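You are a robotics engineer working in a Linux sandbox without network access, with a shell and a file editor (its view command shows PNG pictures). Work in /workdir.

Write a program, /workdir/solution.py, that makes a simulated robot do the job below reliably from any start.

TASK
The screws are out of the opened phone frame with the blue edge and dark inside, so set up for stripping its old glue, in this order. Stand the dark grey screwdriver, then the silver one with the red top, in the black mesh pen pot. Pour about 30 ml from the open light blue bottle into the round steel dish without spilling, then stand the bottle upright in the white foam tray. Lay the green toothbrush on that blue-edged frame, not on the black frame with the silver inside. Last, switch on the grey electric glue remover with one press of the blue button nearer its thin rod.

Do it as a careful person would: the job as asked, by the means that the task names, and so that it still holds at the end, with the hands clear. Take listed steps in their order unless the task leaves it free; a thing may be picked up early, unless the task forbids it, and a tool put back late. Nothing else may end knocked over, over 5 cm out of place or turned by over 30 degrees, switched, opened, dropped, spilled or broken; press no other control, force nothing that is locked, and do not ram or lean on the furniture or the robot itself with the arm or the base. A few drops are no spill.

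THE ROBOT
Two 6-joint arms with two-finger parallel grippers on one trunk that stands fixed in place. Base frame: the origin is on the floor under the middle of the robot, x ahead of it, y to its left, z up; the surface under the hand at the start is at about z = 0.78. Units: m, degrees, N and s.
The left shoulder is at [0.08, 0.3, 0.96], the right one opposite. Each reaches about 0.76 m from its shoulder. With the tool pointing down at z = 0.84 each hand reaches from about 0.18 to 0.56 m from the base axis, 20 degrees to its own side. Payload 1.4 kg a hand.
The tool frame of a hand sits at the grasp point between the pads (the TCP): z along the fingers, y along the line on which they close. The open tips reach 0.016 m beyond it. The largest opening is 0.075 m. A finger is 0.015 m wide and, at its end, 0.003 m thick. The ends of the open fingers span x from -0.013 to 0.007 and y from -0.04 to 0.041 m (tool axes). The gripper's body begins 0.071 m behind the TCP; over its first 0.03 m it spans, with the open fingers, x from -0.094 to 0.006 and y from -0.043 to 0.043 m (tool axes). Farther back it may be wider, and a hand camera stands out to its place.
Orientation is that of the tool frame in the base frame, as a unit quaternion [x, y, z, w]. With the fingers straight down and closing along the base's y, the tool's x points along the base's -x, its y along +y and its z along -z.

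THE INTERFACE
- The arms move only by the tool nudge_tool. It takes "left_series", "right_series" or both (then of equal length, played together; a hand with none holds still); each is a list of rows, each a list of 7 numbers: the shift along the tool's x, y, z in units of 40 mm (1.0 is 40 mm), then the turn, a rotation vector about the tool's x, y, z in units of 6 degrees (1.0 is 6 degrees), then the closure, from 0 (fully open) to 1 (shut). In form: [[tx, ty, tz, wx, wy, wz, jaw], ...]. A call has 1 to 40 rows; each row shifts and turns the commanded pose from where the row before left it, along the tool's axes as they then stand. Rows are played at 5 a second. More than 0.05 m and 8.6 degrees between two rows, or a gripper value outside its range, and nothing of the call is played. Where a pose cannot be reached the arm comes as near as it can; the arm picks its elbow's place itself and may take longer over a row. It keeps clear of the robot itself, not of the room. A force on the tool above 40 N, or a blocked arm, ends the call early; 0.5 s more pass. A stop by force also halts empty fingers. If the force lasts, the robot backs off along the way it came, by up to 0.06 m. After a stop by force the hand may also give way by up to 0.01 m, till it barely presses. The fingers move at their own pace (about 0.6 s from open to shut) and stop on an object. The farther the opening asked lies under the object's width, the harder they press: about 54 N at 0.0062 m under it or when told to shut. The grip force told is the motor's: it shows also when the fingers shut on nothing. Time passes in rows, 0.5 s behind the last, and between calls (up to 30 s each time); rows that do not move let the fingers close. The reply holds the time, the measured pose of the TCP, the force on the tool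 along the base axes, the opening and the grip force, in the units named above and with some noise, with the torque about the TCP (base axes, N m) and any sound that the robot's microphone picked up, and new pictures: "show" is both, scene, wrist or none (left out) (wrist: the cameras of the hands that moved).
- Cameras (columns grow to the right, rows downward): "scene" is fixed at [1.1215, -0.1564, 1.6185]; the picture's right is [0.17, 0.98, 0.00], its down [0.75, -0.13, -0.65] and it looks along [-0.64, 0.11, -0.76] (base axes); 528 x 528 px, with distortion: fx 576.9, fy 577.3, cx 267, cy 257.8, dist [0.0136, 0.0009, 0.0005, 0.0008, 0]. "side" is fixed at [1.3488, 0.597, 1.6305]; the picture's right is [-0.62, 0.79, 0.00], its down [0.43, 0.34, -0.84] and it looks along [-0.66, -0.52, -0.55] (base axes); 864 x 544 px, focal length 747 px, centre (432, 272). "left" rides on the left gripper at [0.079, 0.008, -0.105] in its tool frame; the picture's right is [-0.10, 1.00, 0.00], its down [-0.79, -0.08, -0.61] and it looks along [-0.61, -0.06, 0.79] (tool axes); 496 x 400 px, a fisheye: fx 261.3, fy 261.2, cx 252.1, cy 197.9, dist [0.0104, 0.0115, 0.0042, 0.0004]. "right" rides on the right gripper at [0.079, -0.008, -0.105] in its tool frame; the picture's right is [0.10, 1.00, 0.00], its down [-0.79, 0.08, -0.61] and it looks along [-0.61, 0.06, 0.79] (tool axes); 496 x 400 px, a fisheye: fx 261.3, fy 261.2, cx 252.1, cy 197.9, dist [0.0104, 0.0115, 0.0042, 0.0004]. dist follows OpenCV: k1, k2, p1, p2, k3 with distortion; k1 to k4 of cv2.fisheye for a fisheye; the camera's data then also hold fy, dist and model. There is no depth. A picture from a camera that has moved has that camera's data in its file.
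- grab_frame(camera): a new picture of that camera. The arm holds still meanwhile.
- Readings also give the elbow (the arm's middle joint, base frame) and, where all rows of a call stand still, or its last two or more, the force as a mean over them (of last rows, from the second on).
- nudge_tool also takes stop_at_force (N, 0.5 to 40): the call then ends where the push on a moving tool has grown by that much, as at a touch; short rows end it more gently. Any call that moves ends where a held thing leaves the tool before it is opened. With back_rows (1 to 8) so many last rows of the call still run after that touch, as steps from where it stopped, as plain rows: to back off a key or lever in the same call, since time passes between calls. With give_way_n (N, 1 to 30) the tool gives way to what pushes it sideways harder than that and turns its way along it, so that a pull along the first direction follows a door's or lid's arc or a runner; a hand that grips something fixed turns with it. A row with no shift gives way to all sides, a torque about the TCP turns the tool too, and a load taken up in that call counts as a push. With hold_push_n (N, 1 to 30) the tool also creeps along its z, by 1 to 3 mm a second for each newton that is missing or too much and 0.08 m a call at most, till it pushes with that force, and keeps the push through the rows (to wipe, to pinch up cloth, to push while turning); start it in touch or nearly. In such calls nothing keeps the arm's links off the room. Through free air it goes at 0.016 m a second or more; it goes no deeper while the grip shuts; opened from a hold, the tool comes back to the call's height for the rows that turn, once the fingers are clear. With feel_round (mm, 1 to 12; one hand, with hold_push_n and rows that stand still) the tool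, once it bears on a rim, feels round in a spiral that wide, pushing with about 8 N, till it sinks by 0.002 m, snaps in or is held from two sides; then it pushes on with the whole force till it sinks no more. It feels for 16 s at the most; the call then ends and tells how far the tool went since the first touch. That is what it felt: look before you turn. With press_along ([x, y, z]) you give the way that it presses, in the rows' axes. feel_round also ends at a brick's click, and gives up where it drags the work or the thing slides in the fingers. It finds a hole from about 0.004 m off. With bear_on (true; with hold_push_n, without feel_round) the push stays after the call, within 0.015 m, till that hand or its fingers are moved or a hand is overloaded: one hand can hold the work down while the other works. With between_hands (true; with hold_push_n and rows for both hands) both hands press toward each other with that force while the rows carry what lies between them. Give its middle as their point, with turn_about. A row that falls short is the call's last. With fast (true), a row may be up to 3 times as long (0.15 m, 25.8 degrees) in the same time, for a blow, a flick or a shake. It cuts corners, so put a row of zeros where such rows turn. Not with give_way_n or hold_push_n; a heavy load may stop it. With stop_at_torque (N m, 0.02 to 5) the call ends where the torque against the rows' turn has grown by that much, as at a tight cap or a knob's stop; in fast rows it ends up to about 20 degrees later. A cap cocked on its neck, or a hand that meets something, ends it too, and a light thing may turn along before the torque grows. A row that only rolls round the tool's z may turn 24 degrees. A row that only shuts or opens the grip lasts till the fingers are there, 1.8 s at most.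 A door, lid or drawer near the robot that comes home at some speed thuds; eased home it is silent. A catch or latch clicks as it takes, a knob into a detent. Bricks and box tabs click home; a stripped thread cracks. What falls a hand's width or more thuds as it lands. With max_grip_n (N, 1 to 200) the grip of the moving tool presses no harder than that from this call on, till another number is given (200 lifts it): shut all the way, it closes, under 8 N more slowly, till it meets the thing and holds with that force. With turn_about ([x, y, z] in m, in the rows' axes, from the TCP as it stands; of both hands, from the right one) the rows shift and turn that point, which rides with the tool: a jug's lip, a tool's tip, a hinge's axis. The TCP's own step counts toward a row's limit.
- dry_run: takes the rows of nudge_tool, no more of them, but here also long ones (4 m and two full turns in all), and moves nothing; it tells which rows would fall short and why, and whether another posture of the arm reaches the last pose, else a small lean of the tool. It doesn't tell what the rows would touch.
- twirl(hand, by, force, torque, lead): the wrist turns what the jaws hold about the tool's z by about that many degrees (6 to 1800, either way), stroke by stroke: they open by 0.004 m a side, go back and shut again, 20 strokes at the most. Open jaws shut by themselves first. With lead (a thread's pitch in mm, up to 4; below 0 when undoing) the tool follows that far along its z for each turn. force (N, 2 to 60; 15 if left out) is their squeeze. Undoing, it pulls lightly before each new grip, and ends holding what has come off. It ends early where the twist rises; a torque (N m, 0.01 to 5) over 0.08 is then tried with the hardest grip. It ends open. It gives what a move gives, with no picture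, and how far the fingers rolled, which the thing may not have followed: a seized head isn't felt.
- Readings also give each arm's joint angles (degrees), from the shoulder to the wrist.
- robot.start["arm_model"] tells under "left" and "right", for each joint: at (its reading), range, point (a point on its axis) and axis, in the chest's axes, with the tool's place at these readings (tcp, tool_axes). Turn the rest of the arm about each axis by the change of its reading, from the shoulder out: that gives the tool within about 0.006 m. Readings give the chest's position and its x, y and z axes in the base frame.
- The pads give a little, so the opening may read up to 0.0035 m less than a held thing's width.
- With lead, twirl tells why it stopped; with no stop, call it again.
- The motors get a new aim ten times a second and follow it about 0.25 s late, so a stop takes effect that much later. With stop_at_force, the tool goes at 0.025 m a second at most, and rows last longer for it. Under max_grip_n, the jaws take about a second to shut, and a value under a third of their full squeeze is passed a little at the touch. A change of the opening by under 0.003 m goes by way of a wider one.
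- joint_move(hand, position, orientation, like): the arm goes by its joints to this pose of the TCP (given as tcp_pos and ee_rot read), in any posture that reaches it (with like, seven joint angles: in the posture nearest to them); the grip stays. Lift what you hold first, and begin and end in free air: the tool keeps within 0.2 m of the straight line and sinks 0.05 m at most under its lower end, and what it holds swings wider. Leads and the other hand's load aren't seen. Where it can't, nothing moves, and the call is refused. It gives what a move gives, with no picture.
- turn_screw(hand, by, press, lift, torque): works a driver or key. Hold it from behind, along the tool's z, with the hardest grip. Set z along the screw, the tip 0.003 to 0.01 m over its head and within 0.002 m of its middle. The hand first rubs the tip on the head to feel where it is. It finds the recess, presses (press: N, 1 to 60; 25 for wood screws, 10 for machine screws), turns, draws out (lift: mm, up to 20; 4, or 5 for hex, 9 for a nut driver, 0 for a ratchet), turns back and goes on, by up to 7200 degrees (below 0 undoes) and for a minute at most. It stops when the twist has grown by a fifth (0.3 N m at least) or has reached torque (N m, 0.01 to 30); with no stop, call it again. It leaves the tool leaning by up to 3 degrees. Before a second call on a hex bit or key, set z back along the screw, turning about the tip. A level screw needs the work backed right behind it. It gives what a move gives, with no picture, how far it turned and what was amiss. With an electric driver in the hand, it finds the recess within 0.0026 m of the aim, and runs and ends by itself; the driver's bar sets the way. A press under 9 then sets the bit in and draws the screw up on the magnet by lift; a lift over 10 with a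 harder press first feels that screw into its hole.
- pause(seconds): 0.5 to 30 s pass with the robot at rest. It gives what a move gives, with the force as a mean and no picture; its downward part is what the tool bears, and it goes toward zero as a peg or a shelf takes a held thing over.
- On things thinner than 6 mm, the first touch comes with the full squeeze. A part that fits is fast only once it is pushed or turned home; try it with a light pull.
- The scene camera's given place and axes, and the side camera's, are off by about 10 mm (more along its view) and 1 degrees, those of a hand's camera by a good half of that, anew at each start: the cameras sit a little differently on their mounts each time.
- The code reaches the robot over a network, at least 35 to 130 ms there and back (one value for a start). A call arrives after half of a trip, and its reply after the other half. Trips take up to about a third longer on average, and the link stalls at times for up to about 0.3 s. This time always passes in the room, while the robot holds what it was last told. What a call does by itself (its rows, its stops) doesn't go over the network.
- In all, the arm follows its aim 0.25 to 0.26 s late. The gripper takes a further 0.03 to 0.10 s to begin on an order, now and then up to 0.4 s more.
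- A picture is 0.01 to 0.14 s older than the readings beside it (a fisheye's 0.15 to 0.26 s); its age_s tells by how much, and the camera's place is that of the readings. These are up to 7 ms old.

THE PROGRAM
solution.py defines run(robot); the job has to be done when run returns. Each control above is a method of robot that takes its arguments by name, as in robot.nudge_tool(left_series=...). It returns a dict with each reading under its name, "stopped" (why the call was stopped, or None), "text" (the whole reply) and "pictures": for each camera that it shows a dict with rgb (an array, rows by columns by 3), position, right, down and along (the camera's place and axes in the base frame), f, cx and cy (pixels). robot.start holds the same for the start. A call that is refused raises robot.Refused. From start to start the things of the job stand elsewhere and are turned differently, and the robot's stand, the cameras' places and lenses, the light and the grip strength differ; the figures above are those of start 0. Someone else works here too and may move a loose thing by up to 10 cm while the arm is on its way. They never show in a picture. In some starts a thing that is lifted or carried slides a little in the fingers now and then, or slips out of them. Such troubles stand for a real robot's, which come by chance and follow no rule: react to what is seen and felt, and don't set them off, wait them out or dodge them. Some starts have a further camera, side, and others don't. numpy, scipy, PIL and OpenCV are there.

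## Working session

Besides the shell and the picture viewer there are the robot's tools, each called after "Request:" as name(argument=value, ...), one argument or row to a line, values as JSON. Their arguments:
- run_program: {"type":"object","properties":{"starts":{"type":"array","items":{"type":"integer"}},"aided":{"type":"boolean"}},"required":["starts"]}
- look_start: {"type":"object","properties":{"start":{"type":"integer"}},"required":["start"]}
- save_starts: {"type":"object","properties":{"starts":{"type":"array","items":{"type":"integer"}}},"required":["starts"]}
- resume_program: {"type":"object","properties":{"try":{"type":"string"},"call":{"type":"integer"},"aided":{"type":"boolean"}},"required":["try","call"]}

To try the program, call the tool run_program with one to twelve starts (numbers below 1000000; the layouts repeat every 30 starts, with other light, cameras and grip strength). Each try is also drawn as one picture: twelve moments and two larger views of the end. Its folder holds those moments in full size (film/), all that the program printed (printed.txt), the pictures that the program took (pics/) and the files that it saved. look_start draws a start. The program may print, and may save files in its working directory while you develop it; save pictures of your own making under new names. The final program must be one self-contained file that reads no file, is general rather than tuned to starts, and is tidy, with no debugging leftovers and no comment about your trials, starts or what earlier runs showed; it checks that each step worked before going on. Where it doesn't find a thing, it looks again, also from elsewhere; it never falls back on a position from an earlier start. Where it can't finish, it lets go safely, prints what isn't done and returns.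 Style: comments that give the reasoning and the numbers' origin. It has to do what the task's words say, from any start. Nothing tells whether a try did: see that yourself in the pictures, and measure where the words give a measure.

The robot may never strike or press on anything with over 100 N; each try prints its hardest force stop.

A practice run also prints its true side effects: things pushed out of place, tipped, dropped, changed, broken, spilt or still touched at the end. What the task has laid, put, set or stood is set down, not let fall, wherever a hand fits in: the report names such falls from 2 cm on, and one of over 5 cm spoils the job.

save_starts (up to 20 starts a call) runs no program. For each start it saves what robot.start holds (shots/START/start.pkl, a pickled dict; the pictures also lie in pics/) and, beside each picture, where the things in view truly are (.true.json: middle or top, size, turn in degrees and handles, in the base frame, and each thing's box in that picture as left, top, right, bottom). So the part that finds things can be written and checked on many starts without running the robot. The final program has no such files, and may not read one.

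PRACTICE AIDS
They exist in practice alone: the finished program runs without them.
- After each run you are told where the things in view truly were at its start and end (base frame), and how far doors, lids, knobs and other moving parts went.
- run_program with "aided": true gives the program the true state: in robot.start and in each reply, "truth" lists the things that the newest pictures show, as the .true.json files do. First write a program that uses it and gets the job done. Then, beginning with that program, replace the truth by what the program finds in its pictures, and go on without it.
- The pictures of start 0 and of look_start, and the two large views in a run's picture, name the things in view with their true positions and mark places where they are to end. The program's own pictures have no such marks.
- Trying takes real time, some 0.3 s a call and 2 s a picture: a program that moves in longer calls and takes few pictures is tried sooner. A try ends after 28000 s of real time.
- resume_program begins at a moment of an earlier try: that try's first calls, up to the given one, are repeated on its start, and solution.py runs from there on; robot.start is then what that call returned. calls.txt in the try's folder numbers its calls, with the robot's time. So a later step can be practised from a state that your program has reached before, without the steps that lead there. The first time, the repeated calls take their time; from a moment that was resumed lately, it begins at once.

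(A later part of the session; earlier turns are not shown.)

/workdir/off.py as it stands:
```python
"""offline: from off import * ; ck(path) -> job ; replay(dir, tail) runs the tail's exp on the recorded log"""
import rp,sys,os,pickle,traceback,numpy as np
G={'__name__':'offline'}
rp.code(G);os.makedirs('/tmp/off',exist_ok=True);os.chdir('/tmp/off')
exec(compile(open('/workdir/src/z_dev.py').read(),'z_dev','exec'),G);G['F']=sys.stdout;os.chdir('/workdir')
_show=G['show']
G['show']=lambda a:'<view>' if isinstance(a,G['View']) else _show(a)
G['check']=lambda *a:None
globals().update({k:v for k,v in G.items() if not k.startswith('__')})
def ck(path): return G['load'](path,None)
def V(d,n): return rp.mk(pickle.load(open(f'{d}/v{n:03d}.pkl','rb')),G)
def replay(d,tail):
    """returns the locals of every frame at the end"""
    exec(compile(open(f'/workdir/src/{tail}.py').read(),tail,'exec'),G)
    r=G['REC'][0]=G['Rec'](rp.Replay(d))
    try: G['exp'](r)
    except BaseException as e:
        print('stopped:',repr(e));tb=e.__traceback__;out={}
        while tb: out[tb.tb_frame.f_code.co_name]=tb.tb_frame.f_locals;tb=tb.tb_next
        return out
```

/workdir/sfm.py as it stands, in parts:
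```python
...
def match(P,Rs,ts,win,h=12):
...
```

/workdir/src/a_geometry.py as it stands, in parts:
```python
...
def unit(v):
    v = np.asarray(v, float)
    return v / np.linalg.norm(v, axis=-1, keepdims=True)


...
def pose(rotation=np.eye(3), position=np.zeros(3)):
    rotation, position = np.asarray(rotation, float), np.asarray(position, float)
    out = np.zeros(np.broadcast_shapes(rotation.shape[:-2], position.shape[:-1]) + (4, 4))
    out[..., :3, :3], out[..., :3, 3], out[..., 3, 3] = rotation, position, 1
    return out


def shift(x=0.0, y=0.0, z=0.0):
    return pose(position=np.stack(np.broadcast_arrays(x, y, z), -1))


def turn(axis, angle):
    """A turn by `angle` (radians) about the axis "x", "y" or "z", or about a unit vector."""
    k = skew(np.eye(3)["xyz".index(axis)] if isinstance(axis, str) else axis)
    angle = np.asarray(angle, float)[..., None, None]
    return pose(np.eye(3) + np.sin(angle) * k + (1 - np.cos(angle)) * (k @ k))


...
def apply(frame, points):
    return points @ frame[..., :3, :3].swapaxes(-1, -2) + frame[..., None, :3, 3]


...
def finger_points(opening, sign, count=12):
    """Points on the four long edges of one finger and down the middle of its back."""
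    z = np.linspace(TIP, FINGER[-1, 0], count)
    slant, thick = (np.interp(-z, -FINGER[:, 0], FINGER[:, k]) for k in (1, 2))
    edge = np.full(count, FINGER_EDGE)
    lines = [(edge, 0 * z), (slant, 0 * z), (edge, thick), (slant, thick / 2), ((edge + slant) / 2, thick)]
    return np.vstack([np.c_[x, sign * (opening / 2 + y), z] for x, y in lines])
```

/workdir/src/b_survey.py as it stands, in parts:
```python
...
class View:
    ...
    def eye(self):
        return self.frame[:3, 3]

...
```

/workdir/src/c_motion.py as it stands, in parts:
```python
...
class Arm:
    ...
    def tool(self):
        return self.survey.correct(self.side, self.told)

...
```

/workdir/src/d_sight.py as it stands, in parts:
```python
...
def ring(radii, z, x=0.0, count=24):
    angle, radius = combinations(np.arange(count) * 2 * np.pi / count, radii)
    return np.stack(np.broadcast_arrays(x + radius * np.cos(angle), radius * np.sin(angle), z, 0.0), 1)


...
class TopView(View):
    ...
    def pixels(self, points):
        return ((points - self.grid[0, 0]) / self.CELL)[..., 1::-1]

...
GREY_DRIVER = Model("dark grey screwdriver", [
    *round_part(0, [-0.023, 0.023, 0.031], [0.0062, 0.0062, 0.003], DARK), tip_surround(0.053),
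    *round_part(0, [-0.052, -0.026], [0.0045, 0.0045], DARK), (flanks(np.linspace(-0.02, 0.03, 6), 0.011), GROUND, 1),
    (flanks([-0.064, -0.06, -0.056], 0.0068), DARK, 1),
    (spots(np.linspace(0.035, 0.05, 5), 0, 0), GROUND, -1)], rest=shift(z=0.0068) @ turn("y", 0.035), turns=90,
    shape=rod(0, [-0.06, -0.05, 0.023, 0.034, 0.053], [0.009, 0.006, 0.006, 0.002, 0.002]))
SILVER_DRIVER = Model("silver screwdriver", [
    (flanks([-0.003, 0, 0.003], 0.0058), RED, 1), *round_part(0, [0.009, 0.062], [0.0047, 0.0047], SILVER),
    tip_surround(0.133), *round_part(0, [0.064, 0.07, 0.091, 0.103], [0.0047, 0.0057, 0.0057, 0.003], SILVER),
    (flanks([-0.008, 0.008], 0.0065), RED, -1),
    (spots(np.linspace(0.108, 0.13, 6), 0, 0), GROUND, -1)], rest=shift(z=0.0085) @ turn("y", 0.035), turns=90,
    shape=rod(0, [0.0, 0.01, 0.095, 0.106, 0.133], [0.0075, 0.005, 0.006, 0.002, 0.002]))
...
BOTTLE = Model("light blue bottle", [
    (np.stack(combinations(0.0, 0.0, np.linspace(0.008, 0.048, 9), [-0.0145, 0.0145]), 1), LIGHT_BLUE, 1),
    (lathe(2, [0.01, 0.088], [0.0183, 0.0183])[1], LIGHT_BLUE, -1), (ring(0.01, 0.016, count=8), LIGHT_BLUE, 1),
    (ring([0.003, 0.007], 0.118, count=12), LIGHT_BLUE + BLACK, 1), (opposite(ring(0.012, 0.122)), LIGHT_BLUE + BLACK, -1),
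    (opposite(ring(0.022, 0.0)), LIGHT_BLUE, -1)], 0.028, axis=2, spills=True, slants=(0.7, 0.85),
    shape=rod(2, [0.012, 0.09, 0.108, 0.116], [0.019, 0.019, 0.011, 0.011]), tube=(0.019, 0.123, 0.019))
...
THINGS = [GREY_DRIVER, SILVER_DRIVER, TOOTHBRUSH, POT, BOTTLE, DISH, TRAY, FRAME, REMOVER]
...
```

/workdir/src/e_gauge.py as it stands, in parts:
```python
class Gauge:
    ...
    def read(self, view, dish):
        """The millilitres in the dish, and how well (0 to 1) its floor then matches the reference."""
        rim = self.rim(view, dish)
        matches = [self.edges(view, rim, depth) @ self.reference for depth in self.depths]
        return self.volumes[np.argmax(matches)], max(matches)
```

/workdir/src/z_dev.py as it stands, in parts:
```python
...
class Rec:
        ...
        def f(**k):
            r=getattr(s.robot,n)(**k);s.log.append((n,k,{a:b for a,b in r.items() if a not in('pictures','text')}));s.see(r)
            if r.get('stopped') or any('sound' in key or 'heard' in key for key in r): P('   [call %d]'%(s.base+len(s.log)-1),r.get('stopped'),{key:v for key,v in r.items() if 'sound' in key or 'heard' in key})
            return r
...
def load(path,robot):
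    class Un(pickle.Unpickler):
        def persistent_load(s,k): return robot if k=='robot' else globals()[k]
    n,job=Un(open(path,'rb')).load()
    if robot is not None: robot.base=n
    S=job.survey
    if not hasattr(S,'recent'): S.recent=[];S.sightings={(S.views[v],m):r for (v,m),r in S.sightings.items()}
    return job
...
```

View /workdir/view/s1.png

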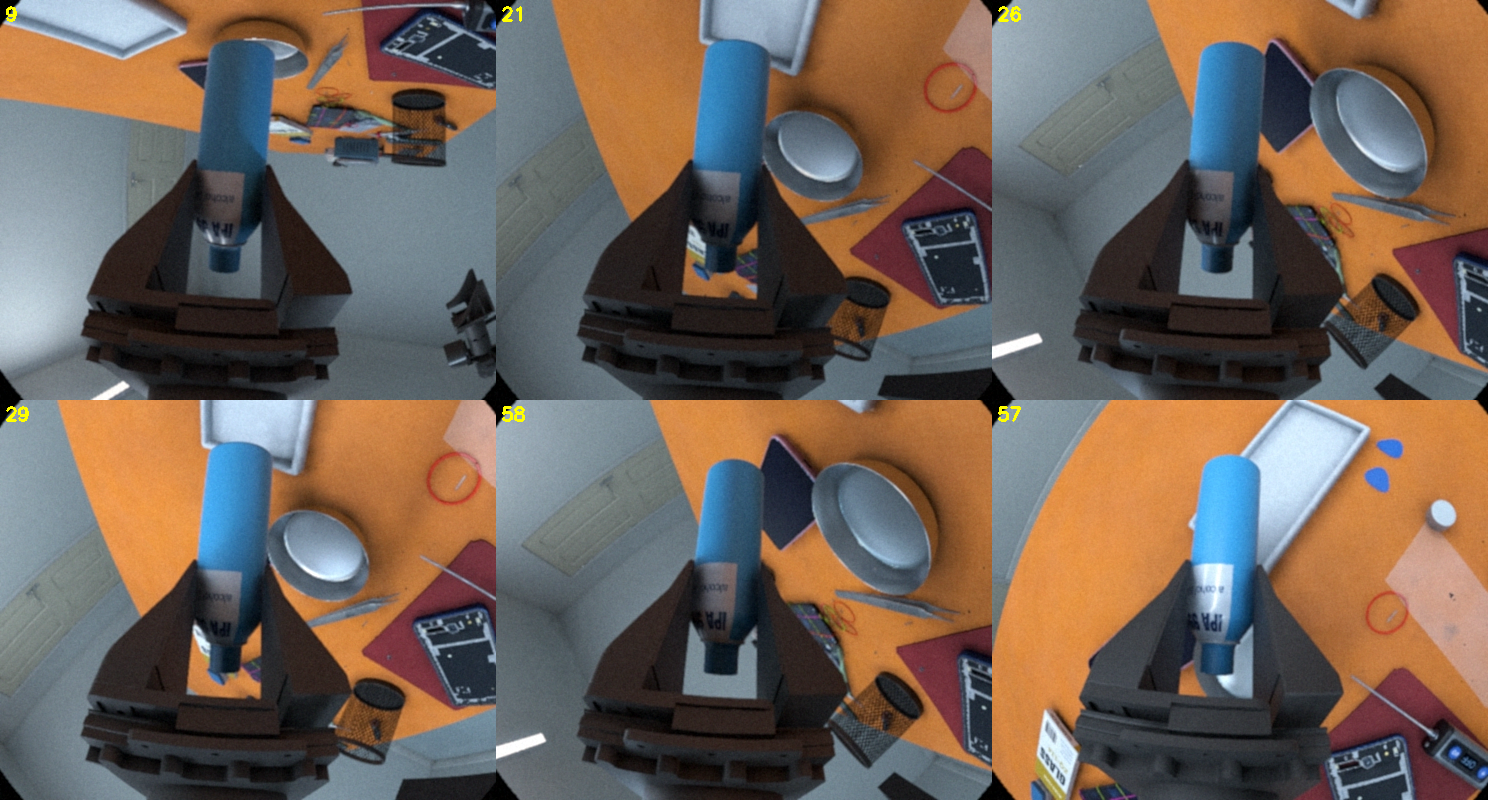

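View /workdir/view/s.png

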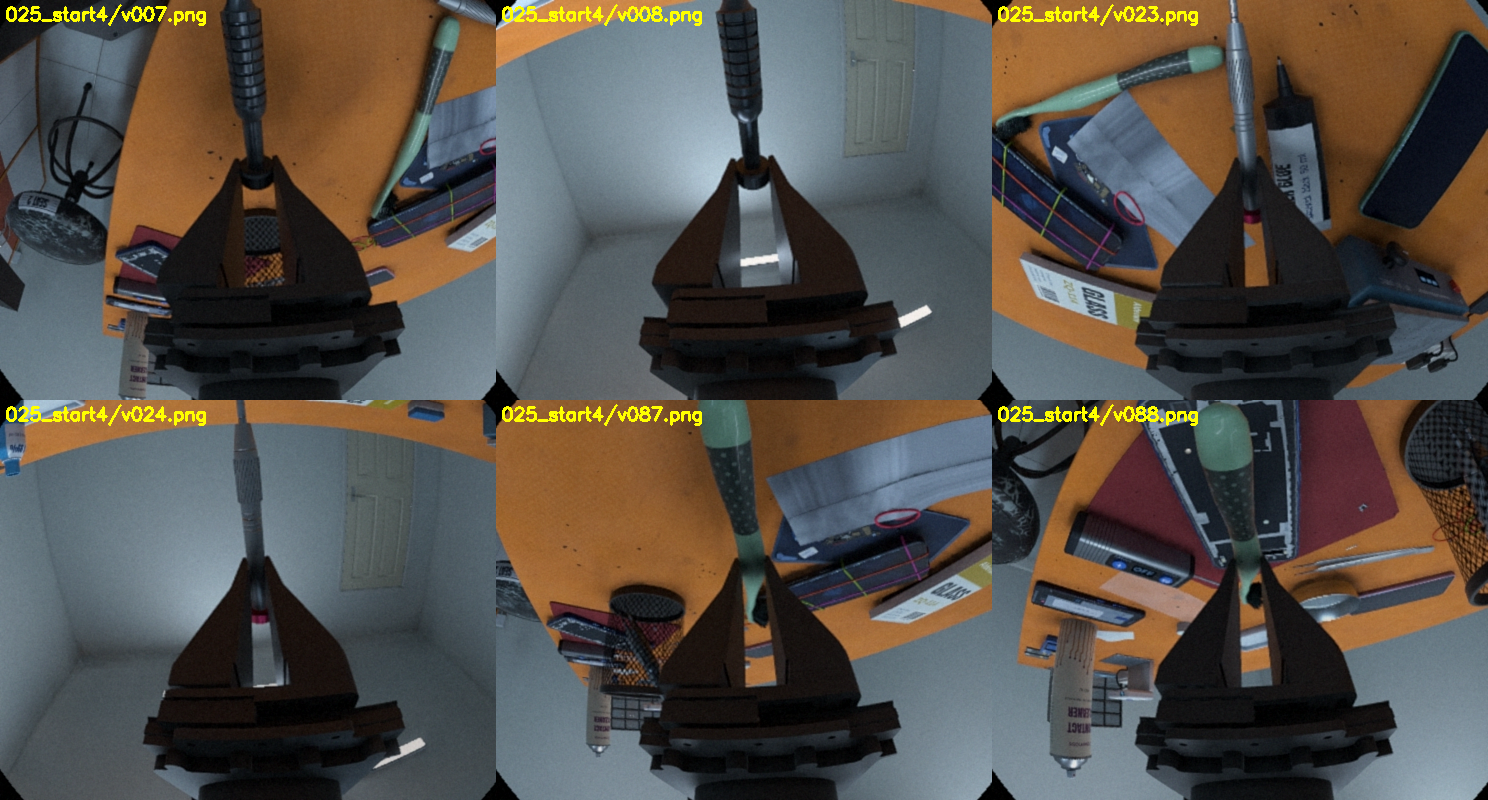

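```bash
cd /workdir && cat > t_slide.py <<'EOF'
import sys,pickle,numpy as np
from scipy.spatial.transform import Rotation as R
np.set_printoptions(suppress=True,precision=1,linewidth=200)
for d in sys.argv[1:]:
    log=pickle.load(open(d+'/log.pkl','rb'));print('==',d)
    last={};t0={}
    for i,(n,k,r) in enumerate(log):
        for s in('left','right'):
            w=r.get(s+'_grip_width');f=r.get(s+'_grip_force')
            if w is None: continue
            if f>20 and w>.003:
                if s not in last: t0[s]=r['time'];print(' hold',s,i,'w',w,'f',f,'t %.0f'%r['time'])
                elif abs(w-last[s][0])>.00005 or abs(f-last[s][1])>3:
                    Y=R.from_quat(r[s+'_ee_rot']).as_matrix()[2]
                    print('    change',i,'w',last[s][0],w,'f',last[s][1],f,'after %.0f..%.0f s'%(last[s][2]-t0[s],r['time']-t0[s]),'rows',len(k.get(s+'_series',[])),'up in tool',Y)
                last[s]=w,f,r['time']
            elif s in last: print('    end after %.0f'%(r['time']-t0[s]),w);del last[s]
EOF
python3 t_slide.py runs/026_start29 runs/026_start26 runs/025_start4 runs/025_start20 runs/023_start15 2>&1 | cut -c1-150; grep held runs/026_start29/out.txt | awk '{printf "%s:%s%s%s%s%s %s/%s; ", $2,$4,$5,$6,$7,"", $(NF-3), $(NF-2)}' | cut -c1-1500
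```

```text
== runs/026_start29
 hold right 60 w 0.0354 f 53.2 t 164
    change 99 w 0.0354 0.0351 f 53.0 52.5 after 56..59 s rows 13 up in tool [-0.2 -0.5 -0.9]
== runs/026_start26
 hold right 61 w 0.0354 f 52.9 t 166
    change 113 w 0.0354 0.0352 f 52.2 52.6 after 84..90 s rows 25 up in tool [ 0.4 -0.5 -0.8]
    change 135 w 0.0352 0.035 f 50.7 49.7 after 125..130 s rows 22 up in tool [-0.5  0.  -0.9]
    change 137 w 0.035 0.0347 f 49.9 48.7 after 135..141 s rows 26 up in tool [ 0.3 -0.9  0.1]
== runs/025_start4
 hold left 59 w 0.0172 f 59.8 t 146
    end after 16 0.0293
 hold left 98 w 0.0086 f 60.4 t 218
    end after 21 0.0215
 hold right 144 w 0.0363 f 60.0 t 304
    change 150 w 0.0363 0.0359 f 60.6 60.1 after 8..16 s rows 30 up in tool [-0.2 -0.5 -0.9]
    end after 166 0.0597
 hold left 254 w 0.0125 f 60.2 t 520
    end after 15 0.0273
== runs/025_start20
 hold left 86 w 0.0125 f 51.2 t 211
    end after 2 0.0
 hold left 112 w 0.0125 f 50.5 t 258
    end after 17 0.0294
 hold left 142 w 0.0172 f 50.7 t 304
    end after 19 0.029
 hold left 179 w 0.0086 f 51.4 t 370
    end after 20 0.0215
 hold right 224 w 0.0356 f 51.2 t 468
    change 232 w 0.0356 0.0353 f 50.9 51.1 after 10..19 s rows 37 up in tool [-0.3 -0.5 -0.8]
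    change 277 w 0.0353 0.035 f 50.9 51.3 after 108..108 s rows 1 up in tool [ 0.5 -0.5 -0.8]
    end after 142 0.0601
 hold left 322 w 0.0125 f 50.7 t 664
    end after 19 0.0274
== runs/023_start15
 hold right 55 w 0.0172 f 60.0 t 158
    change 57 w 0.0172 0.017 f 60.0 59.8 after 1..2 s rows 1 up in tool [-0.2  0.  -1. ]
    change 73 w 0.017 0.0172 f 59.8 60.5 after 35..46 s rows 40 up in tool [ 0.8 -0.1 -0.5]
    change 74 w 0.0172 0.017 f 60.5 60.6 after 46..48 s rows 7 up in tool [ 0.9  0.  -0.4]
    end after 74 0.0291
 hold right 117 w 0.017 f 59.8 t 269
    end after 36 0.0291
 hold right 165 w 0.017 f 60.1 t 343
    end after 18 0.0291
 hold right 208 w 0.0083 f 60.2 t 402
    end after 16 0.0214
 hold right 248 w 0.0354 f 59.9 t 472
    change 262 w 0.0354 0.0352 f 59.7 57.8 after 19..28 s rows 40 up in tool [-0.3 -0.6 -0.7]
    change 324 w 0.0352 0.035 f 58.7 58.3 after 142..146 s rows 13 up in tool [ 0.4  0.5 -0.8]
    change 408 w 0.035 0.0348 f 58.2 57.5 after 324..333 s rows 40 up in tool [-0.5  0.7 -0.5]
    change 409 w 0.0348 0.035 f 57.5 57.0 after 333..334 s rows 2 up in tool [-0.5  0.7 -0.5]
    change 410 w 0.035 0.0348 f 57.0 56.6 after 334..335 s rows 1 up in tool [-0.5  0.7 -0.5]
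    change 412 w 0.0348 0.035 f 57.0 57.4 after 336..337 s rows 1 up in tool [-0.5  0.8 -0.5]
    change 416 w 0.035 0.0348 f 57.3 57.2 after 343..344 s rows 1 up in tool [-0.3  0.5 -0.8]
    change 420 w 0.0348 0.035 f 57.1 57.8 after 345..347 s rows 7 up in tool [ 0.1  0.6 -0.8]
    change 421 w 0.035 0.0348 f 57.8 57.3 after 347..353 s rows 28 up in tool [ 0.7  0.5 -0.5]
    change 426 w 0.0348 0.0347 f 56.5 55.7 after 357..362 s rows 25 up in tool [ 0.8  0.4 -0.5]
62:[-3.3.5.]tilt 2/2.1; 63:[-3.3.5.]tilt 2/2.1; 69:[-3.0.3.]tilt 50/50.3; 72:[-1.1.5.]tilt 50/49.8; 82:[-0.2.6.]tilt 80/80.3; 83:[-4.3.7.]tilt 50/49.8; 84:[-6.1.5.]tilt 49/49.6; 86:[-5.2.4.]tilt 50/49.9; 87:[-2.1.6.]tilt 49/49.1; 89:[-2.1.5.]tilt 50/49.8; 98:[-1.3.7.]tilt 84/83.8; 99:[-5.2.8.]tilt 49/49.6; 100:[-6.1.5.]tilt 50/49.6; 106:[-4.1.5.]tilt 50/50.5; 109:[-2.1.7.]tilt 49/49.6; 114:[-1.3.9.]tilt 84/84.8; 119:[-1.3.8.]tilt 86/87.4; 120:[-5.3.9.]tilt 45/49.7; 121:[-8.1.7.]tilt 49/49.8; 123:[-8.0.7.]tilt 50/50.4; 124:[-4.1.9.]tilt 42/49.3; 126:[-4.2.9.]tilt 43/49.8; 131:[-3.3.11.]tilt 79/88.4; 135:[-3.3.11.]tilt 82/90.9; 136:[-7.2.11.]tilt 42/49.5; 137:[-7.1.8.]tilt 49/49.8; 139:[-9.1.9.]tilt 49/50.3; 140:[-5.2.9.]tilt 43/49.6; 142:[-4.1.9.]tilt 43/50.0; 148:[-3.3.12.]tilt 85/93.4; 152:[-3.3.11.]tilt 86/94.6; 153:[-7.2.9.]tilt 43/49.5; 154:[-8.1.8.]tilt 49/49.7; 157:[-9.1.8.]tilt 49/50.1; 158:[-5.1.9.]tilt 42/49.4; 160:[-4.2.9.]tilt 43/50.0; 165:[-5.4.13.]tilt 82/95.5; 170:[-5.3.13.]tilt 85/98.2; 171:[-10.3.12.]tilt 37/49.8; 172:[-12.2.11.]tilt 49/50.0; 175:[-12.1.9.]tilt 49/50.1; 
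```

```bash
cd /workdir && cat rp.py | head -40; grep -n "def mk" -A8 rp.py; ls runs | tail -32 | tr '\n' ' '; grep -c . runs/023_start15/out.txt; grep -E "shut|hold" runs/023_start15/out.txt | head -8 | cut -c1-150
```

```text
"""replay a recorded try offline: rp.load(dir) -> robot ; rp.code() -> namespace"""
import pickle,glob,numpy as np
np.set_printoptions(suppress=True,precision=3,linewidth=200)
class End(BaseException): pass
class Replay:
    class Refused(Exception): pass
    def __init__(s,d):
        s.log=pickle.load(open(d+'/log.pkl','rb'));s.start=s.log[0][2];s.i=0
    def __getattr__(s,n):
        def f(**k):
            s.i+=1
            if s.i>=len(s.log): raise End(f'log ended, wants {n}')
            if s.log[s.i][0]!=n: raise End(f'call {s.i}: wants {n}, log has {s.log[s.i][0]}')
            return s.log[s.i][2]
        return f
def code(g=None):
    g={} if g is None else g
    for f in sorted(glob.glob('/workdir/src/[a-y]_*.py')): exec(compile(open(f).read(),f,'exec'),g)
    return g
def last(s): return sorted(glob.glob(f'/workdir/runs/*_start{s}'))[-1]
def views(d,g):
    out=[]
    for cam,lens,tt,tool,frame,us in pickle.load(open(d+'/views.pkl','rb')):
        v=g['View'](cam,lens,tt,0.075);v.tool,v.frame=tool,frame;out.append(v)
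    return out
def mk(t,g):
    cam,lens,tt,tool,frame,us=t;v=g['View'](cam,lens,tt,0.075);v.tool,v.frame=tool,frame;return v
def close(d,g): return [(n,mk(t,g)) for n,t in pickle.load(open(d+'/close.pkl','rb'))]
26:def mk(t,g):
27-    cam,lens,tt,tool,frame,us=t;v=g['View'](cam,lens,tt,0.075);v.tool,v.frame=tool,frame;return v
28-def close(d,g): return [(n,mk(t,g)) for n,t in pickle.load(open(d+'/close.pkl','rb'))]
017_start0 018_start0 019_start0 020_start15 020_start5 021_start5 022_start15 023_start1 023_start15 023_start2 023_start5 024_start11 024_start12 024_start14 024_start16 024_start6 025_start10 025_start17 025_start18 025_start20 025_start3 025_start4 025_start7 025_start8 026_start21 026_start22 026_start24 026_start25 026_start26 026_start27 026_start28 026_start29 314
  55   45  372 shut dark grey screwdriver 0.0172
  57   45  379 hold dark grey screwdriver 0.0170 <v006 right> (-58.6 -0.0 22.8 |180)
  59   48  402 hold dark grey screwdriver 0.0170 <v007 right> (-58.6 -0.0 22.8 |180)
  75   52  510 hold dark grey screwdriver 0.0170 <v015 right> (-58.6 -0.0 22.8 |180)
  89   53  566 hold dark grey screwdriver 0.0170 <v019 right> (-58.6 -0.0 22.8 |180)
 117   55  658 shut dark grey screwdriver 0.0170
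 119   55  664 hold dark grey screwdriver 0.0170 <v026 right> (-49.1 -0.0 43.7 |180)
 122   55  685 hold dark grey screwdriver 0.0170 <v027 right> (-49.1 -0.0 43.7 |180)
```

```bash
cd /workdir && cat > t_seq.py <<'EOF'
from off import *
import re,glob
def sequences(dirs):
    for d in dirs:
        seq=None;held=''
        for l in open(d+'/out.txt'):
            if '[held]' in l: held=re.sub(r'\s+',' ',l.split('err')[1].split(' w ')[0]);continue
            m=re.match(r'\s*(\d+)\s+\d+\s+\d+ (shut|hold|put|tipped) (.*)<v(\d+) \w+>(.*)',l)
            if not m: continue
            if m[2]=='shut':
                if seq and 'hold' in seq: yield seq
                seq=dict(d=d,model=[t for t in THINGS if t.name in m[3]][0],views=[])
            if not seq: continue
            seq['views'].append((int(m[4]),m[2],held if m[2]!='shut' else ''))
            if m[2]=='hold' and 'hold' not in seq:
                x,y,z,h=map(float,re.findall(r'-?[\d.]+',m[5]));t=V(d,seq['views'][0][0]).tool;up=t[2,:3]*[1,0,1];up/=np.linalg.norm(up)
                lev=np.cross([0,1,0],up);lev*=np.sign(lev[0])*(1 if seq['model'] is BOTTLE else np.sign(np.cos(np.radians(h))))
                R=pose(np.c_[lev,np.cross(up,lev),up]);seq['hold']=shift(x/1e3,0,z/1e3)@R@pose(seq['model'].rest[:3,:3])
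        if seq and 'hold' in seq: yield seq
EOF
cat > t_tr.py <<'EOF'
from t_seq import *
import time
OUT={BOTTLE:([0,.001,.004,.09,.103,.105,.119,.12],[0,.016,.0182,.0182,.0115,.009,.009,0]),
 GREY_DRIVER:([-.052,-.029,-.024,.02,.03,.031,.05],[.0042,.0042,.0066,.0066,.0023,.0015,.0015]),
 SILVER_DRIVER:([.005,.064,.065,.086,.101,.104,.13],[.0048,.0048,.0057,.0057,.0035,.0017,.0017])}
def draw(view,pts,name,col=(0,255,255)):
    im=cv2.resize(view.lens['rgb'][...,::-1],None,fx=3,fy=3,interpolation=cv2.INTER_CUBIC)
    im=np.uint8(255*(im/255)**.6)
    for u,v in view.pixels(pts): cv2.circle(im,(int(3*u+1),int(3*v+1)),1,col,-1)
    return im[:900,560:940]
if __name__=='__main__':
    ims=[]
    for s in sequences(['runs/025_start4','runs/025_start3']):
        m=s['model']
        if m not in OUT: continue
        v=V(s['d'],s['views'][1][0]);f=v.tool@s['hold'];p,r=OUT[m];a=np.arange(p[0],p[-1],.002);rr=np.interp(a,p,r)
        c=apply(f,a[:,None]*np.eye(3)[m.axis]);ac=unit(np.cross(f[:3,m.axis],c-v.eye))
        pts=[c+ac*rr[:,None],c-ac*rr[:,None]]
        if m is BOTTLE: pts+=[apply(f,ring(.0175,.001)[:,:3]),apply(f,ring(.009,.12)[:,:3])]
        ims.append(draw(v,np.vstack(pts),''))
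    cv2.imwrite('view/s.png',np.hstack(ims)[:,:1900])
EOF
python3 t_tr.py
```

```text
(no output)
```

View /workdir/view/s.png

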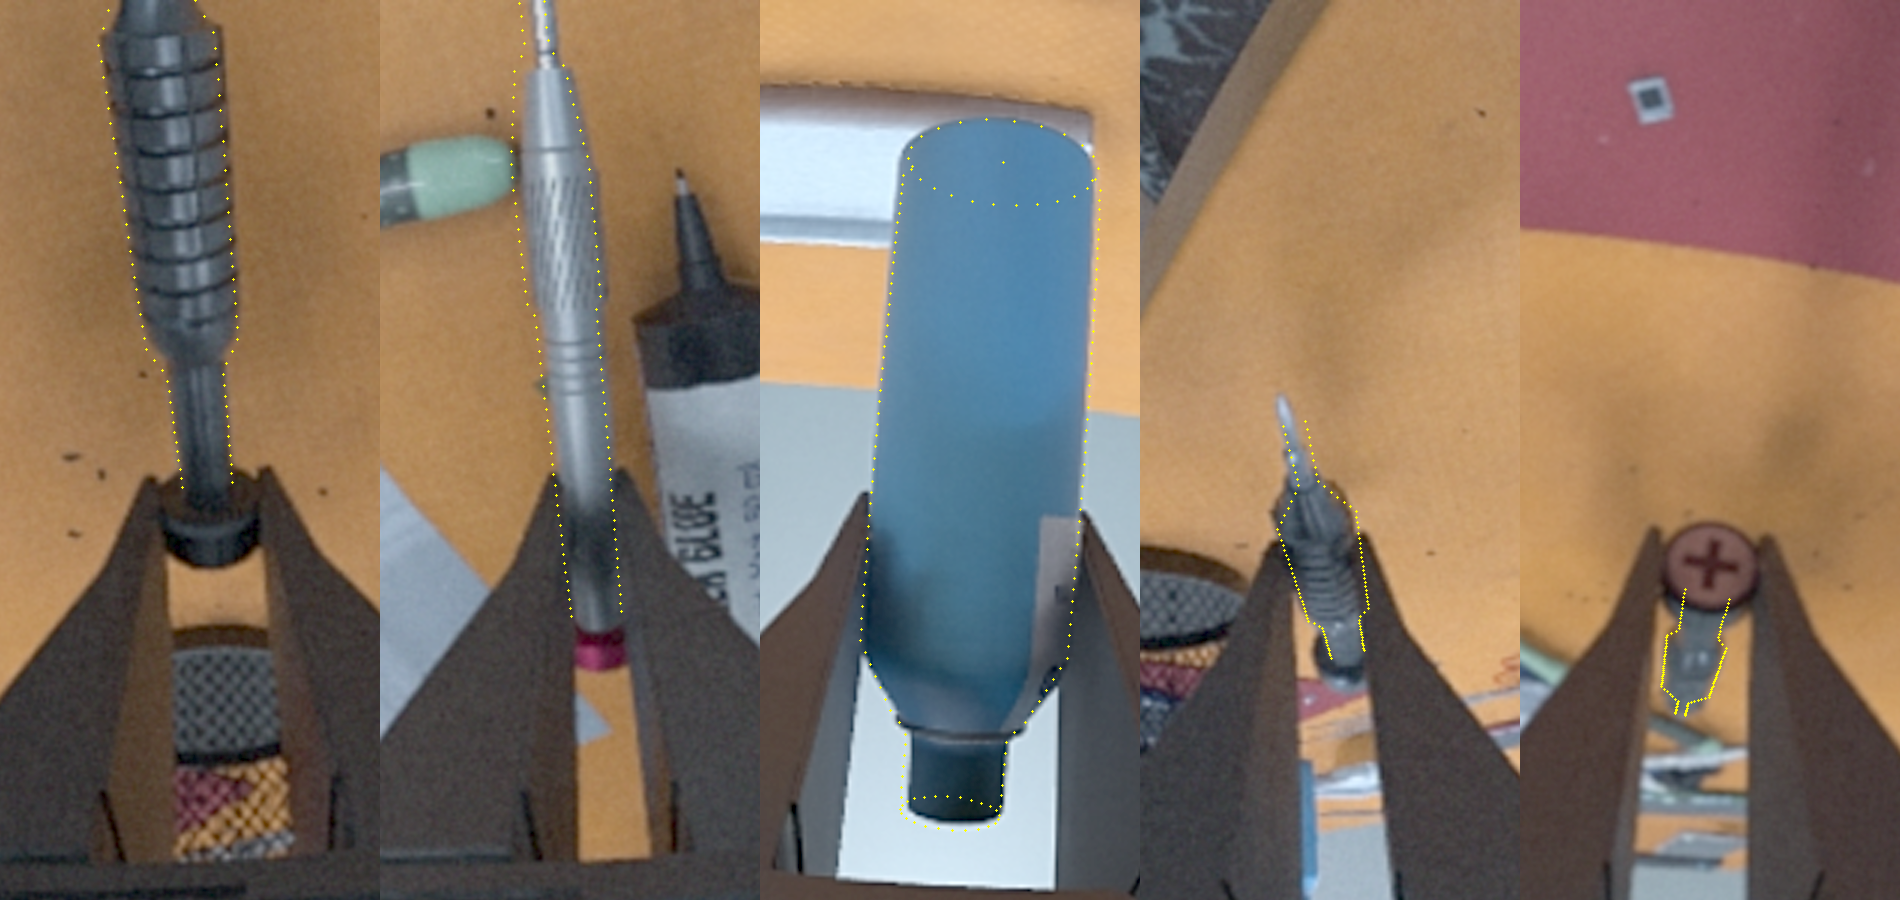

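```bash
cd /workdir && cat > t_tr2.py <<'EOF'
from t_seq import *
import time
OUT={BOTTLE:([0,.002,.09,.102,.105,.1051,.12],[.0165,.0182,.0182,.012,.0112,.0088,.0088]),
 GREY_DRIVER:([-.0655,-.054,-.0539,-.029,-.024,.018,.028,.031,.052],[.0086,.0086,.0042,.0042,.0064,.0064,.0035,.0015,.0015]),
 SILVER_DRIVER:([-.004,.004,.0041,.06,.066,.086,.101,.1011,.133],[.0072,.0072,.0047,.0047,.0057,.0057,.0035,.0016,.0016])}
def surface(m):
    p,r=OUT[m];a=np.union1d(p,np.arange(p[0],p[-1],.002));rr=np.interp(a,p,r)
    pts=np.array([ring(q,z,count=40)[:,:3] for z,q in zip(a,rr)])
    return np.roll(pts,m.axis+1,-1)
def silhouette(m,view,frame,width):
    S=surface(m);px=view.pixels(apply(frame,S));K=4
    mask=np.zeros(np.array(view.usable.shape)*K,np.uint8)
    for a,b in zip(px,px[1:]): cv2.fillConvexPoly(mask,cv2.convexHull(np.vstack([a,b]*1).__mul__(K).round().astype(np.int32)),1)
    c=max(cv2.findContours(mask,cv2.RETR_EXTERNAL,cv2.CHAIN_APPROX_NONE)[0],key=len)[::12,0]/K
    t=unit(np.roll(c,-1,0)-np.roll(c,1,0)+1e-9);n=t[:,::-1]*[1,-1]
    free=np.ones(view.usable.shape,np.uint8)
    for s in(-1,1): cv2.fillConvexPoly(free,cv2.convexHull(view.pixels(apply(view.tool,finger_points(width,s))).astype(np.int32)),0)
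    free[:3]=0;free=cv2.erode(free,np.ones((5,5)))
    keep=free[tuple(c.astype(int).T[::-1])]>0;c,n=c[keep],n[keep]
    k=np.linalg.norm(px.reshape(-1,2)-c[:,None],axis=-1).argmin(1)
    return S.reshape(-1,3)[k],c-px.reshape(-1,2)[k],n
def slid(x,z,a,y,b): return shift(x,y,z)@turn('y',a)@turn('z',b)
def fit(m,view,hold,width,spread,S=None,n=1500,rounds=8):
    pts,off,nor=S or silhouette(m,view,view.tool@hold,width)
    T=np.ascontiguousarray(view.tones[...,:3])*np.float32([1,1,1]);R=np.random.default_rng(0)
    side=np.cross([0,1,0],hold[:3,m.axis])
    def posed(x,z,a,y,b): return shift(x,y,z)@turn('y',a)@turn(unit(side),b)@hold
    def score(tr,d):
        p=view.pixels(apply(view.tool@posed(*tr.T),pts))+off
        a,b=(cv2.remap(T,(p+s*d*nor).astype(np.float32),None,cv2.INTER_LINEAR,borderMode=cv2.BORDER_REPLICATE) for s in(-1,1))
        c=np.linalg.norm(a-b,axis=-1);return (c/(c+.3)).mean(1)
    g=np.zeros(5);s0=np.array(spread,float);cov=np.diag(s0**2)
    for d in np.geomspace(2.5,1,rounds):
        tr=R.multivariate_normal(g,cov,n);sc=score(tr,d)-.002*((tr/s0)**2).sum(1);e=tr[np.argsort(-sc)[:n//30]]
        g=e.mean(0);cov=.15*cov+1.2*np.cov(e.T)
    return g,score(g[None],1)[0],score(0*g[None],1)[0],posed(*g),len(pts)
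if __name__=='__main__':
    which=sys.argv[1]
    for s in sequences(sys.argv[2:]):
        m=s['model']
        if m not in OUT or which not in m.name: continue
        print(s['d'],m.name);w={BOTTLE:.0354,GREY_DRIVER:.0172 if abs(s['hold'][0,3])>.03 else .0125,SILVER_DRIVER:.0085}[m]
        hold=s['hold']
        for k,(n,kind,tr) in enumerate(s['views']):
            v=V(s['d'],n);t=time.time()
            g,sc,s0,h,N=fit(m,v,hold,w,[.004,.004,.12,.0006,.012])
            if k==0: hold=h
            print('  %3d %-6s x %5.1f z %5.1f a %5.1f | y %4.1f b %4.1f  %.2f %.2f n%d'%(n,kind,1e3*g[0],1e3*g[1],np.degrees(g[2]),1e3*g[3],np.degrees(g[4]),sc,s0,N),tr,'%.1fs'%(time.time()-t))
EOF
python3 t_tr2.py bottle runs/026_start29 runs/026_start26 runs/025_start3
```

```text
runs/026_start29 light blue bottle
    8 shut   x  -3.0 z   7.3 a  -2.1 | y  0.1 b  0.8  0.58 0.30 n137  0.2s
    9 hold   x  -1.4 z  -0.1 a   2.2 | y -0.2 b -0.2  0.58 0.56 n132  [-3. 3. 5.] tilt 2 2.1 0.2s
   10 hold   x  -2.8 z  -0.5 a   4.2 | y -0.4 b  0.3  0.62 0.58 n133  [-3. 0. 3.] tilt 50 50.3 0.2s
   13 hold   x  -0.8 z   0.5 a   1.4 | y  0.1 b -0.3  0.61 0.60 n132  [-1. 1. 5.] tilt 50 49.8 0.2s
   17 tipped x  -1.3 z  -0.4 a   2.6 | y  0.1 b -0.2  0.58 0.58 n132  [-0. 2. 6.] tilt 80 80.3 0.2s
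   18 hold   x  -2.5 z  -0.3 a   4.3 | y -0.2 b  0.2  0.62 0.60 n131  [-5. 2. 4.] tilt 50 49.9 0.2s
   21 hold   x  -1.4 z   0.3 a   2.4 | y  0.1 b -0.5  0.62 0.61 n133  [-2. 1. 5.] tilt 50 49.8 0.2s
   25 tipped x  -0.0 z   0.2 a   0.7 | y  0.5 b -0.2  0.60 0.58 n133  [-1. 3. 7.] tilt 84 83.8 0.2s
   26 hold   x  -3.6 z   0.8 a   2.8 | y  0.1 b -0.2  0.62 0.56 n132  [-4. 1. 5.] tilt 50 50.5 0.2s
   29 hold   x  -1.6 z   0.8 a   0.2 | y  0.0 b -0.8  0.61 0.53 n132  [-2. 1. 7.] tilt 49 49.6 0.2s
   33 tipped x  -1.5 z   1.0 a   0.9 | y  0.2 b -0.6  0.61 0.57 n133  [-1. 3. 8.] tilt 86 87.4 0.2s
   34 hold   x  -3.5 z   1.7 a  -1.5 | y -0.3 b -0.2  0.62 0.44 n133  [-8. 0. 7.] tilt 50 50.4 0.2s
   37 hold   x  -4.0 z   3.6 a  -4.2 | y -0.0 b -0.9  0.62 0.46 n132  [-4. 2. 9.] tilt 43 49.8 0.2s
   41 tipped x  -1.9 z   3.0 a  -6.6 | y  0.4 b -0.8  0.59 0.36 n131  [-3. 3. 11.] tilt 82 90.9 0.2s
   42 hold   x  -3.7 z   2.7 a  -4.8 | y -0.2 b -0.3  0.62 0.41 n133  [-9. 1. 9.] tilt 49 50.3 0.2s
   45 hold   x  -3.2 z   3.6 a  -4.6 | y -0.0 b -0.9  0.62 0.48 n133  [-4. 1. 9.] tilt 43 50.0 0.2s
   49 tipped x  -1.7 z   2.8 a  -6.7 | y -0.1 b -0.7  0.63 0.40 n132  [-3. 3. 11.] tilt 86 94.6 0.2s
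   50 hold   x  -3.8 z   2.9 a  -4.3 | y -0.3 b -0.2  0.62 0.41 n132  [-9. 1. 8.] tilt 49 50.1 0.2s
   53 hold   x  -2.6 z   3.4 a  -6.0 | y  0.1 b -0.7  0.63 0.49 n132  [-4. 2. 9.] tilt 43 50.0 0.2s
   57 tipped x  -3.5 z   4.2 a  -9.4 | y  0.3 b -0.9  0.61 0.28 n132  [-5. 3. 13.] tilt 85 98.2 0.1s
   58 hold   x  -4.3 z   4.8 a -12.4 | y -0.2 b -0.3  0.62 0.34 n132  [-12. 1. 9.] tilt 49 50.1 0.2s
runs/026_start26 light blue bottle
    8 shut   x  -2.3 z   4.2 a   0.2 | y  0.6 b  0.8  0.66 0.45 n128  0.2s
    9 hold   x   0.2 z  -0.0 a  -0.8 | y -0.4 b -0.2  0.66 0.62 n125  [0. 3. 2.] tilt 2 2.3 0.1s
   10 hold   x  -0.8 z  -0.1 a   1.4 | y -0.8 b -0.1  0.70 0.60 n125  [-2. 1. -1.] tilt 50 49.7 0.1s
   13 hold   x   0.1 z  -0.5 a  -0.7 | y -1.1 b -0.3  0.65 0.55 n126  [0. 4. 2.] tilt 50 49.7 0.2s
   17 tipped x   0.6 z  -0.3 a  -0.4 | y -1.0 b -0.2  0.64 0.50 n124  [1. 4. 3.] tilt 80 79.9 0.2s
   18 hold   x  -1.0 z   0.2 a   1.9 | y -0.9 b -0.2  0.70 0.55 n125  [-4. 2. 1.] tilt 49 49.5 0.2s
   21 hold   x   0.5 z  -0.5 a   1.0 | y  0.1 b -0.2  0.72 0.69 n125  [-3. -4. 3.] tilt 50 49.8 0.2s
   25 tipped x   0.3 z  -0.5 a   1.1 | y  0.2 b -0.2  0.72 0.70 n124  [ 1. -4. 3.] tilt 83 83.3 0.2s
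   26 hold   x  -0.3 z   0.2 a   1.0 | y -0.8 b -0.3  0.70 0.56 n125  [-4. 2. 0.] tilt 50 49.6 0.2s
   29 hold   x   0.1 z  -0.2 a  -0.1 | y -1.3 b -0.5  0.66 0.52 n125  [1. 4. 2.] tilt 50 49.7 0.2s
   33 tipped x   0.7 z  -0.8 a  -0.4 | y -0.9 b -0.3  0.65 0.53 n124  [1. 4. 3.] tilt 87 86.6 0.2s
   34 hold   x  -1.1 z  -0.1 a   2.2 | y -0.8 b -0.4  0.70 0.53 n125  [-4. 2. 1.] tilt 50 49.4 0.2s
   37 hold   x   0.2 z   0.1 a  -0.4 | y -0.9 b -0.6  0.66 0.58 n126  [0. 4. 2.] tilt 49 49.3 0.2s
   41 tipped x   0.5 z  -0.5 a  -0.3 | y -1.4 b -0.5  0.65 0.40 n125  [1. 5. 3.] tilt 90 89.3 0.2s
   42 hold   x  -1.0 z   1.5 a  -1.8 | y -0.8 b -0.6  0.70 0.47 n125  [-6. 1. 3.] tilt 49 49.5 0.2s
   46 hold   x   0.8 z   6.8 a -15.2 | y -0.5 b -0.6  0.60 0.29 n126  [ 1. 0. 11.] tilt 10 0.2 0.2s
runs/025_start3 light blue bottle
   50 shut   x   1.9 z   6.7 a  -0.4 | y  0.6 b -1.1  0.64 0.33 n133  0.2s
   51 hold   x  -0.8 z   0.4 a   0.8 | y  0.0 b -0.0  0.64 0.64 n137  [ 2. -1. 0.] tilt 3 2.2 0.3s
   52 hold   x   0.6 z   0.6 a  -0.8 | y  0.4 b  0.3  0.62 0.59 n138  [ 2. 2. -1.] tilt 43 44.2 0.2s
   54 hold   x  -1.9 z  -0.3 a   1.9 | y -1.6 b -0.3  0.62 0.39 n137  [-2. 0. 2.] tilt 52 49.7 0.2s
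   58 tipped x  -0.7 z  -0.7 a   0.6 | y -1.5 b -0.0  0.60 0.40 n135  [ 5. -0. 2.] tilt 82 80.0 0.2s
   59 hold   x   0.9 z   0.7 a  -0.9 | y  0.4 b  0.5  0.63 0.59 n137  [ 4. 4. -0.] tilt 43 44.5 0.2s
   61 hold   x  -1.2 z   0.7 a   4.1 | y  0.0 b  0.4  0.67 0.61 n137  [ 1. -1. 2.] tilt 50 49.9 0.2s
   65 tipped x  -0.4 z  -0.3 a   3.7 | y -0.4 b  0.2  0.67 0.62 n137  [ 6. -3. 4.] tilt 87 86.3 0.2s
   66 hold   x   0.5 z   0.8 a  -0.6 | y  0.6 b  0.7  0.63 0.57 n137  [5. 3. 0.] tilt 43 44.1 0.2s
   68 hold   x  -1.4 z  -0.1 a   1.2 | y -1.6 b -0.2  0.61 0.44 n138  [-2. 1. 2.] tilt 52 50.0 0.2s
   72 tipped x   0.1 z  -1.0 a  -0.3 | y -1.3 b  0.4  0.57 0.44 n135  [6. 0. 3.] tilt 93 91.2 0.2s
   73 hold   x   0.7 z   0.7 a  -0.7 | y  0.3 b  1.0  0.62 0.57 n137  [ 2. 3. -1.] tilt 43 43.7 0.2s
   75 hold   x  -1.8 z   1.2 a   2.3 | y  0.2 b  1.0  0.63 0.54 n136  [-2. 2. 0.] tilt 2 0.2 0.2s
   79 put    x  -1.5 z   1.2 a   1.6 | y  0.3 b  1.1  0.60 0.48 n138  [-3. 2. 1.] tilt 2 0.1 0.2s
```

```bash
cd /workdir && python3 - <<'EOF'
s=open('t_tr2.py').read()
s=s.replace("T=np.ascontiguousarray(view.tones[...,:3])*np.float32([1,1,1])","T=(view.smooth/128)**np.float32(GAM)")
s=s.replace("def surface","GAM=float(os.environ.get('GAM',1));C0=float(os.environ.get('C0',.3));SHOW=os.environ.get('SHOW')\ndef surface").replace("c/(c+.3)","c/(c+C0)")
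s=s.replace("            print('  %3d","            if k: L.append([1e3*g[0],1e3*g[1],np.degrees(g[2])])\n            if SHOW: print('  %3d")
s=s.replace("        print(s['d'],m.name);","        L=[];")
s+="        L=np.array(L);print(s['d'][5:],m.name[:6],'ref',F0,'mean',L.mean(0).round(1),'sd',L.std(0).round(1),'a:',L[:,2].round().astype(int))\n"
s=s.replace("if k==0: hold=h","if k==0: hold=h;F0=(g[:3]*[1e3,1e3,57.3]).round(1)")
open('t_tr2.py','w').write(s)
EOF
for g in 1 1.6 2.2; do echo GAM $g; GAM=$g python3 t_tr2.py bottle runs/026_start29 runs/026_start26 runs/025_start3 runs/025_start7 runs/025_start8 runs/025_start17 runs/026_start21; done
```

```text
GAM 1
026_start29 light  ref [-0.7  5.5 -3.2] mean [-3.5  2.2 -2.3] sd [0.8 1.1 5.7] a: [  4   4   2   3   5   3   3   3   0   0  -2  -7  -7  -6  -6  -8  -5  -7 -12 -14]
026_start26 light  ref [-1.9  3.5 -0.2] mean [ 0.1  0.1 -0.6] sd [0.8 1.5 4.5] a: [ -1   2   0   0   2   1   1   2   0   1   3   0  -1  -3 -17]
025_start3 light  ref [ 1.9  5.9 -0.3] mean [-0.1  0.1  1. ] sd [0.8 0.6 1.1] a: [ 0  2  1  1 -1  2  2  0  1  1 -1  3  2]
025_start7 light  ref [-0.1  0.3 -0.1] mean [ 1.3 -1.  -0.5] sd [0.8 0.5 1. ] a: [ 0 -1  1  0 -2  0  0 -2  0  0  1 -1 -2]
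025_start8 light  ref [-1.5  1.9 -0.2] mean [ 0.3 -0.8  0.5] sd [0.9 0.4 0.9] a: [ 0  2  1  1  1  1  1  1  1  0  1  0  1  1 -1 -2]
025_start17 light  ref [ 1.1  0.8 -0. ] mean [ 1.1 -0.1  0.1] sd [0.5 0.3 0.7] a: [ 0 -1  1  1 -1  2  1  0  0  1 -1  0  0  0  0 -1]
026_start21 light  ref [0.3 2.1 0.6] mean [ 0.9 -0.4 -0.6] sd [0.5 0.2 1. ] a: [-1 -2  0  0 -2  0  0 -2 -1  0 -2  0  0 -2  1  0  1 -1 -1]
GAM 1.6
026_start29 light  ref [-0.6  5.4 -3.2] mean [-3.2  1.9 -2.9] sd [0.7 1.  5.6] a: [  3   3   1   3   3   3   4   2  -1   1  -3  -6  -7  -6  -8  -8  -7  -7 -12 -15]
026_start26 light  ref [-1.8  3.2 -0.3] mean [ 0.1  0.1 -0.8] sd [0.8 1.5 4.5] a: [  0   0   0   1   2   0   0   3   0   1   2   1   1  -3 -17]
025_start3 light  ref [ 5.5  3.8 -2.2] mean [-2.8  1.7  1.7] sd [1.  0.5 1.1] a: [2 0 2 2 0 2 2 1 1 3 0 4 2]
025_start7 light  ref [-0.7  0.2  0.4] mean [ 1.9 -1.1 -1.1] sd [0.8 0.5 1. ] a: [ 0 -2 -1 -1 -2 -1 -1 -2 -2  0  1 -1 -2]
025_start8 light  ref [ 0.7  0.7 -1.2] mean [-1.6  0.1  1.1] sd [0.7 0.3 0.6] a: [0 2 1 1 2 1 1 1 1 1 2 1 1 2 1 0]
025_start17 light  ref [0.9 0.5 0.2] mean [ 1.4 -0.1 -0.2] sd [0.8 0.5 0.7] a: [ 0 -1 -1  1 -1  1  1 -1  0  1 -1  0 -1 -1  0 -2]
026_start21 light  ref [0.  2.  0.8] mean [ 1.3 -0.5 -1. ] sd [0.5 0.2 0.9] a: [-1 -2  0 -1 -2 -2  0 -2 -1  0 -2 -1  0 -2  0 -1  1  0 -1]
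GAM 2.2
026_start29 light  ref [-0.5  5.  -3. ] mean [-2.9  2.1 -3.5] sd [0.7 1.1 5.4] a: [  3   3   0   2   3   2   3   0  -2   1  -4  -7  -7  -8  -8  -9  -8  -8 -12 -15]
026_start26 light  ref [ 0.8  1.5 -1.9] mean [-1.9  1.4  0.1] sd [0.8 1.1 3.5] a: [  1   1   1   1   3   1   1   1   1   0   2   2   1  -2 -12]
025_start3 light  ref [ 5.8  3.3 -2. ] mean [-2.9  1.9  1.2] sd [1.  0.5 1.2] a: [2 0 1 2 0 1 2 0 0 2 0 4 2]
025_start7 light  ref [ 2.7 -1.6 -1.6] mean [-1.2  0.4  0.4] sd [0.8 0.5 0.9] a: [ 1  0  0  1 -1  0  1  0  0  0  3  0 -1]
025_start8 light  ref [ 1.8  0.2 -2.2] mean [-2.5  0.5  1.9] sd [0.8 0.4 0.7] a: [2 3 2 1 3 1 1 2 2 2 3 1 2 3 2 1]
025_start17 light  ref [ 3.4 -1.1 -0.5] mean [-0.6  1.1 -0.2] sd [0.7 0.5 0.7] a: [ 0 -1 -1  0 -1  0  2 -1  0  1 -1 -1 -1 -1  0 -1]
026_start21 light  ref [-0.1  1.9  0.8] mean [ 1.4 -0.6 -1. ] sd [0.5 0.3 0.9] a: [-1 -2 -1 -1 -2 -1  0 -2 -2  0 -2 -1 -1 -2  0 -1  1 -1  0]
```

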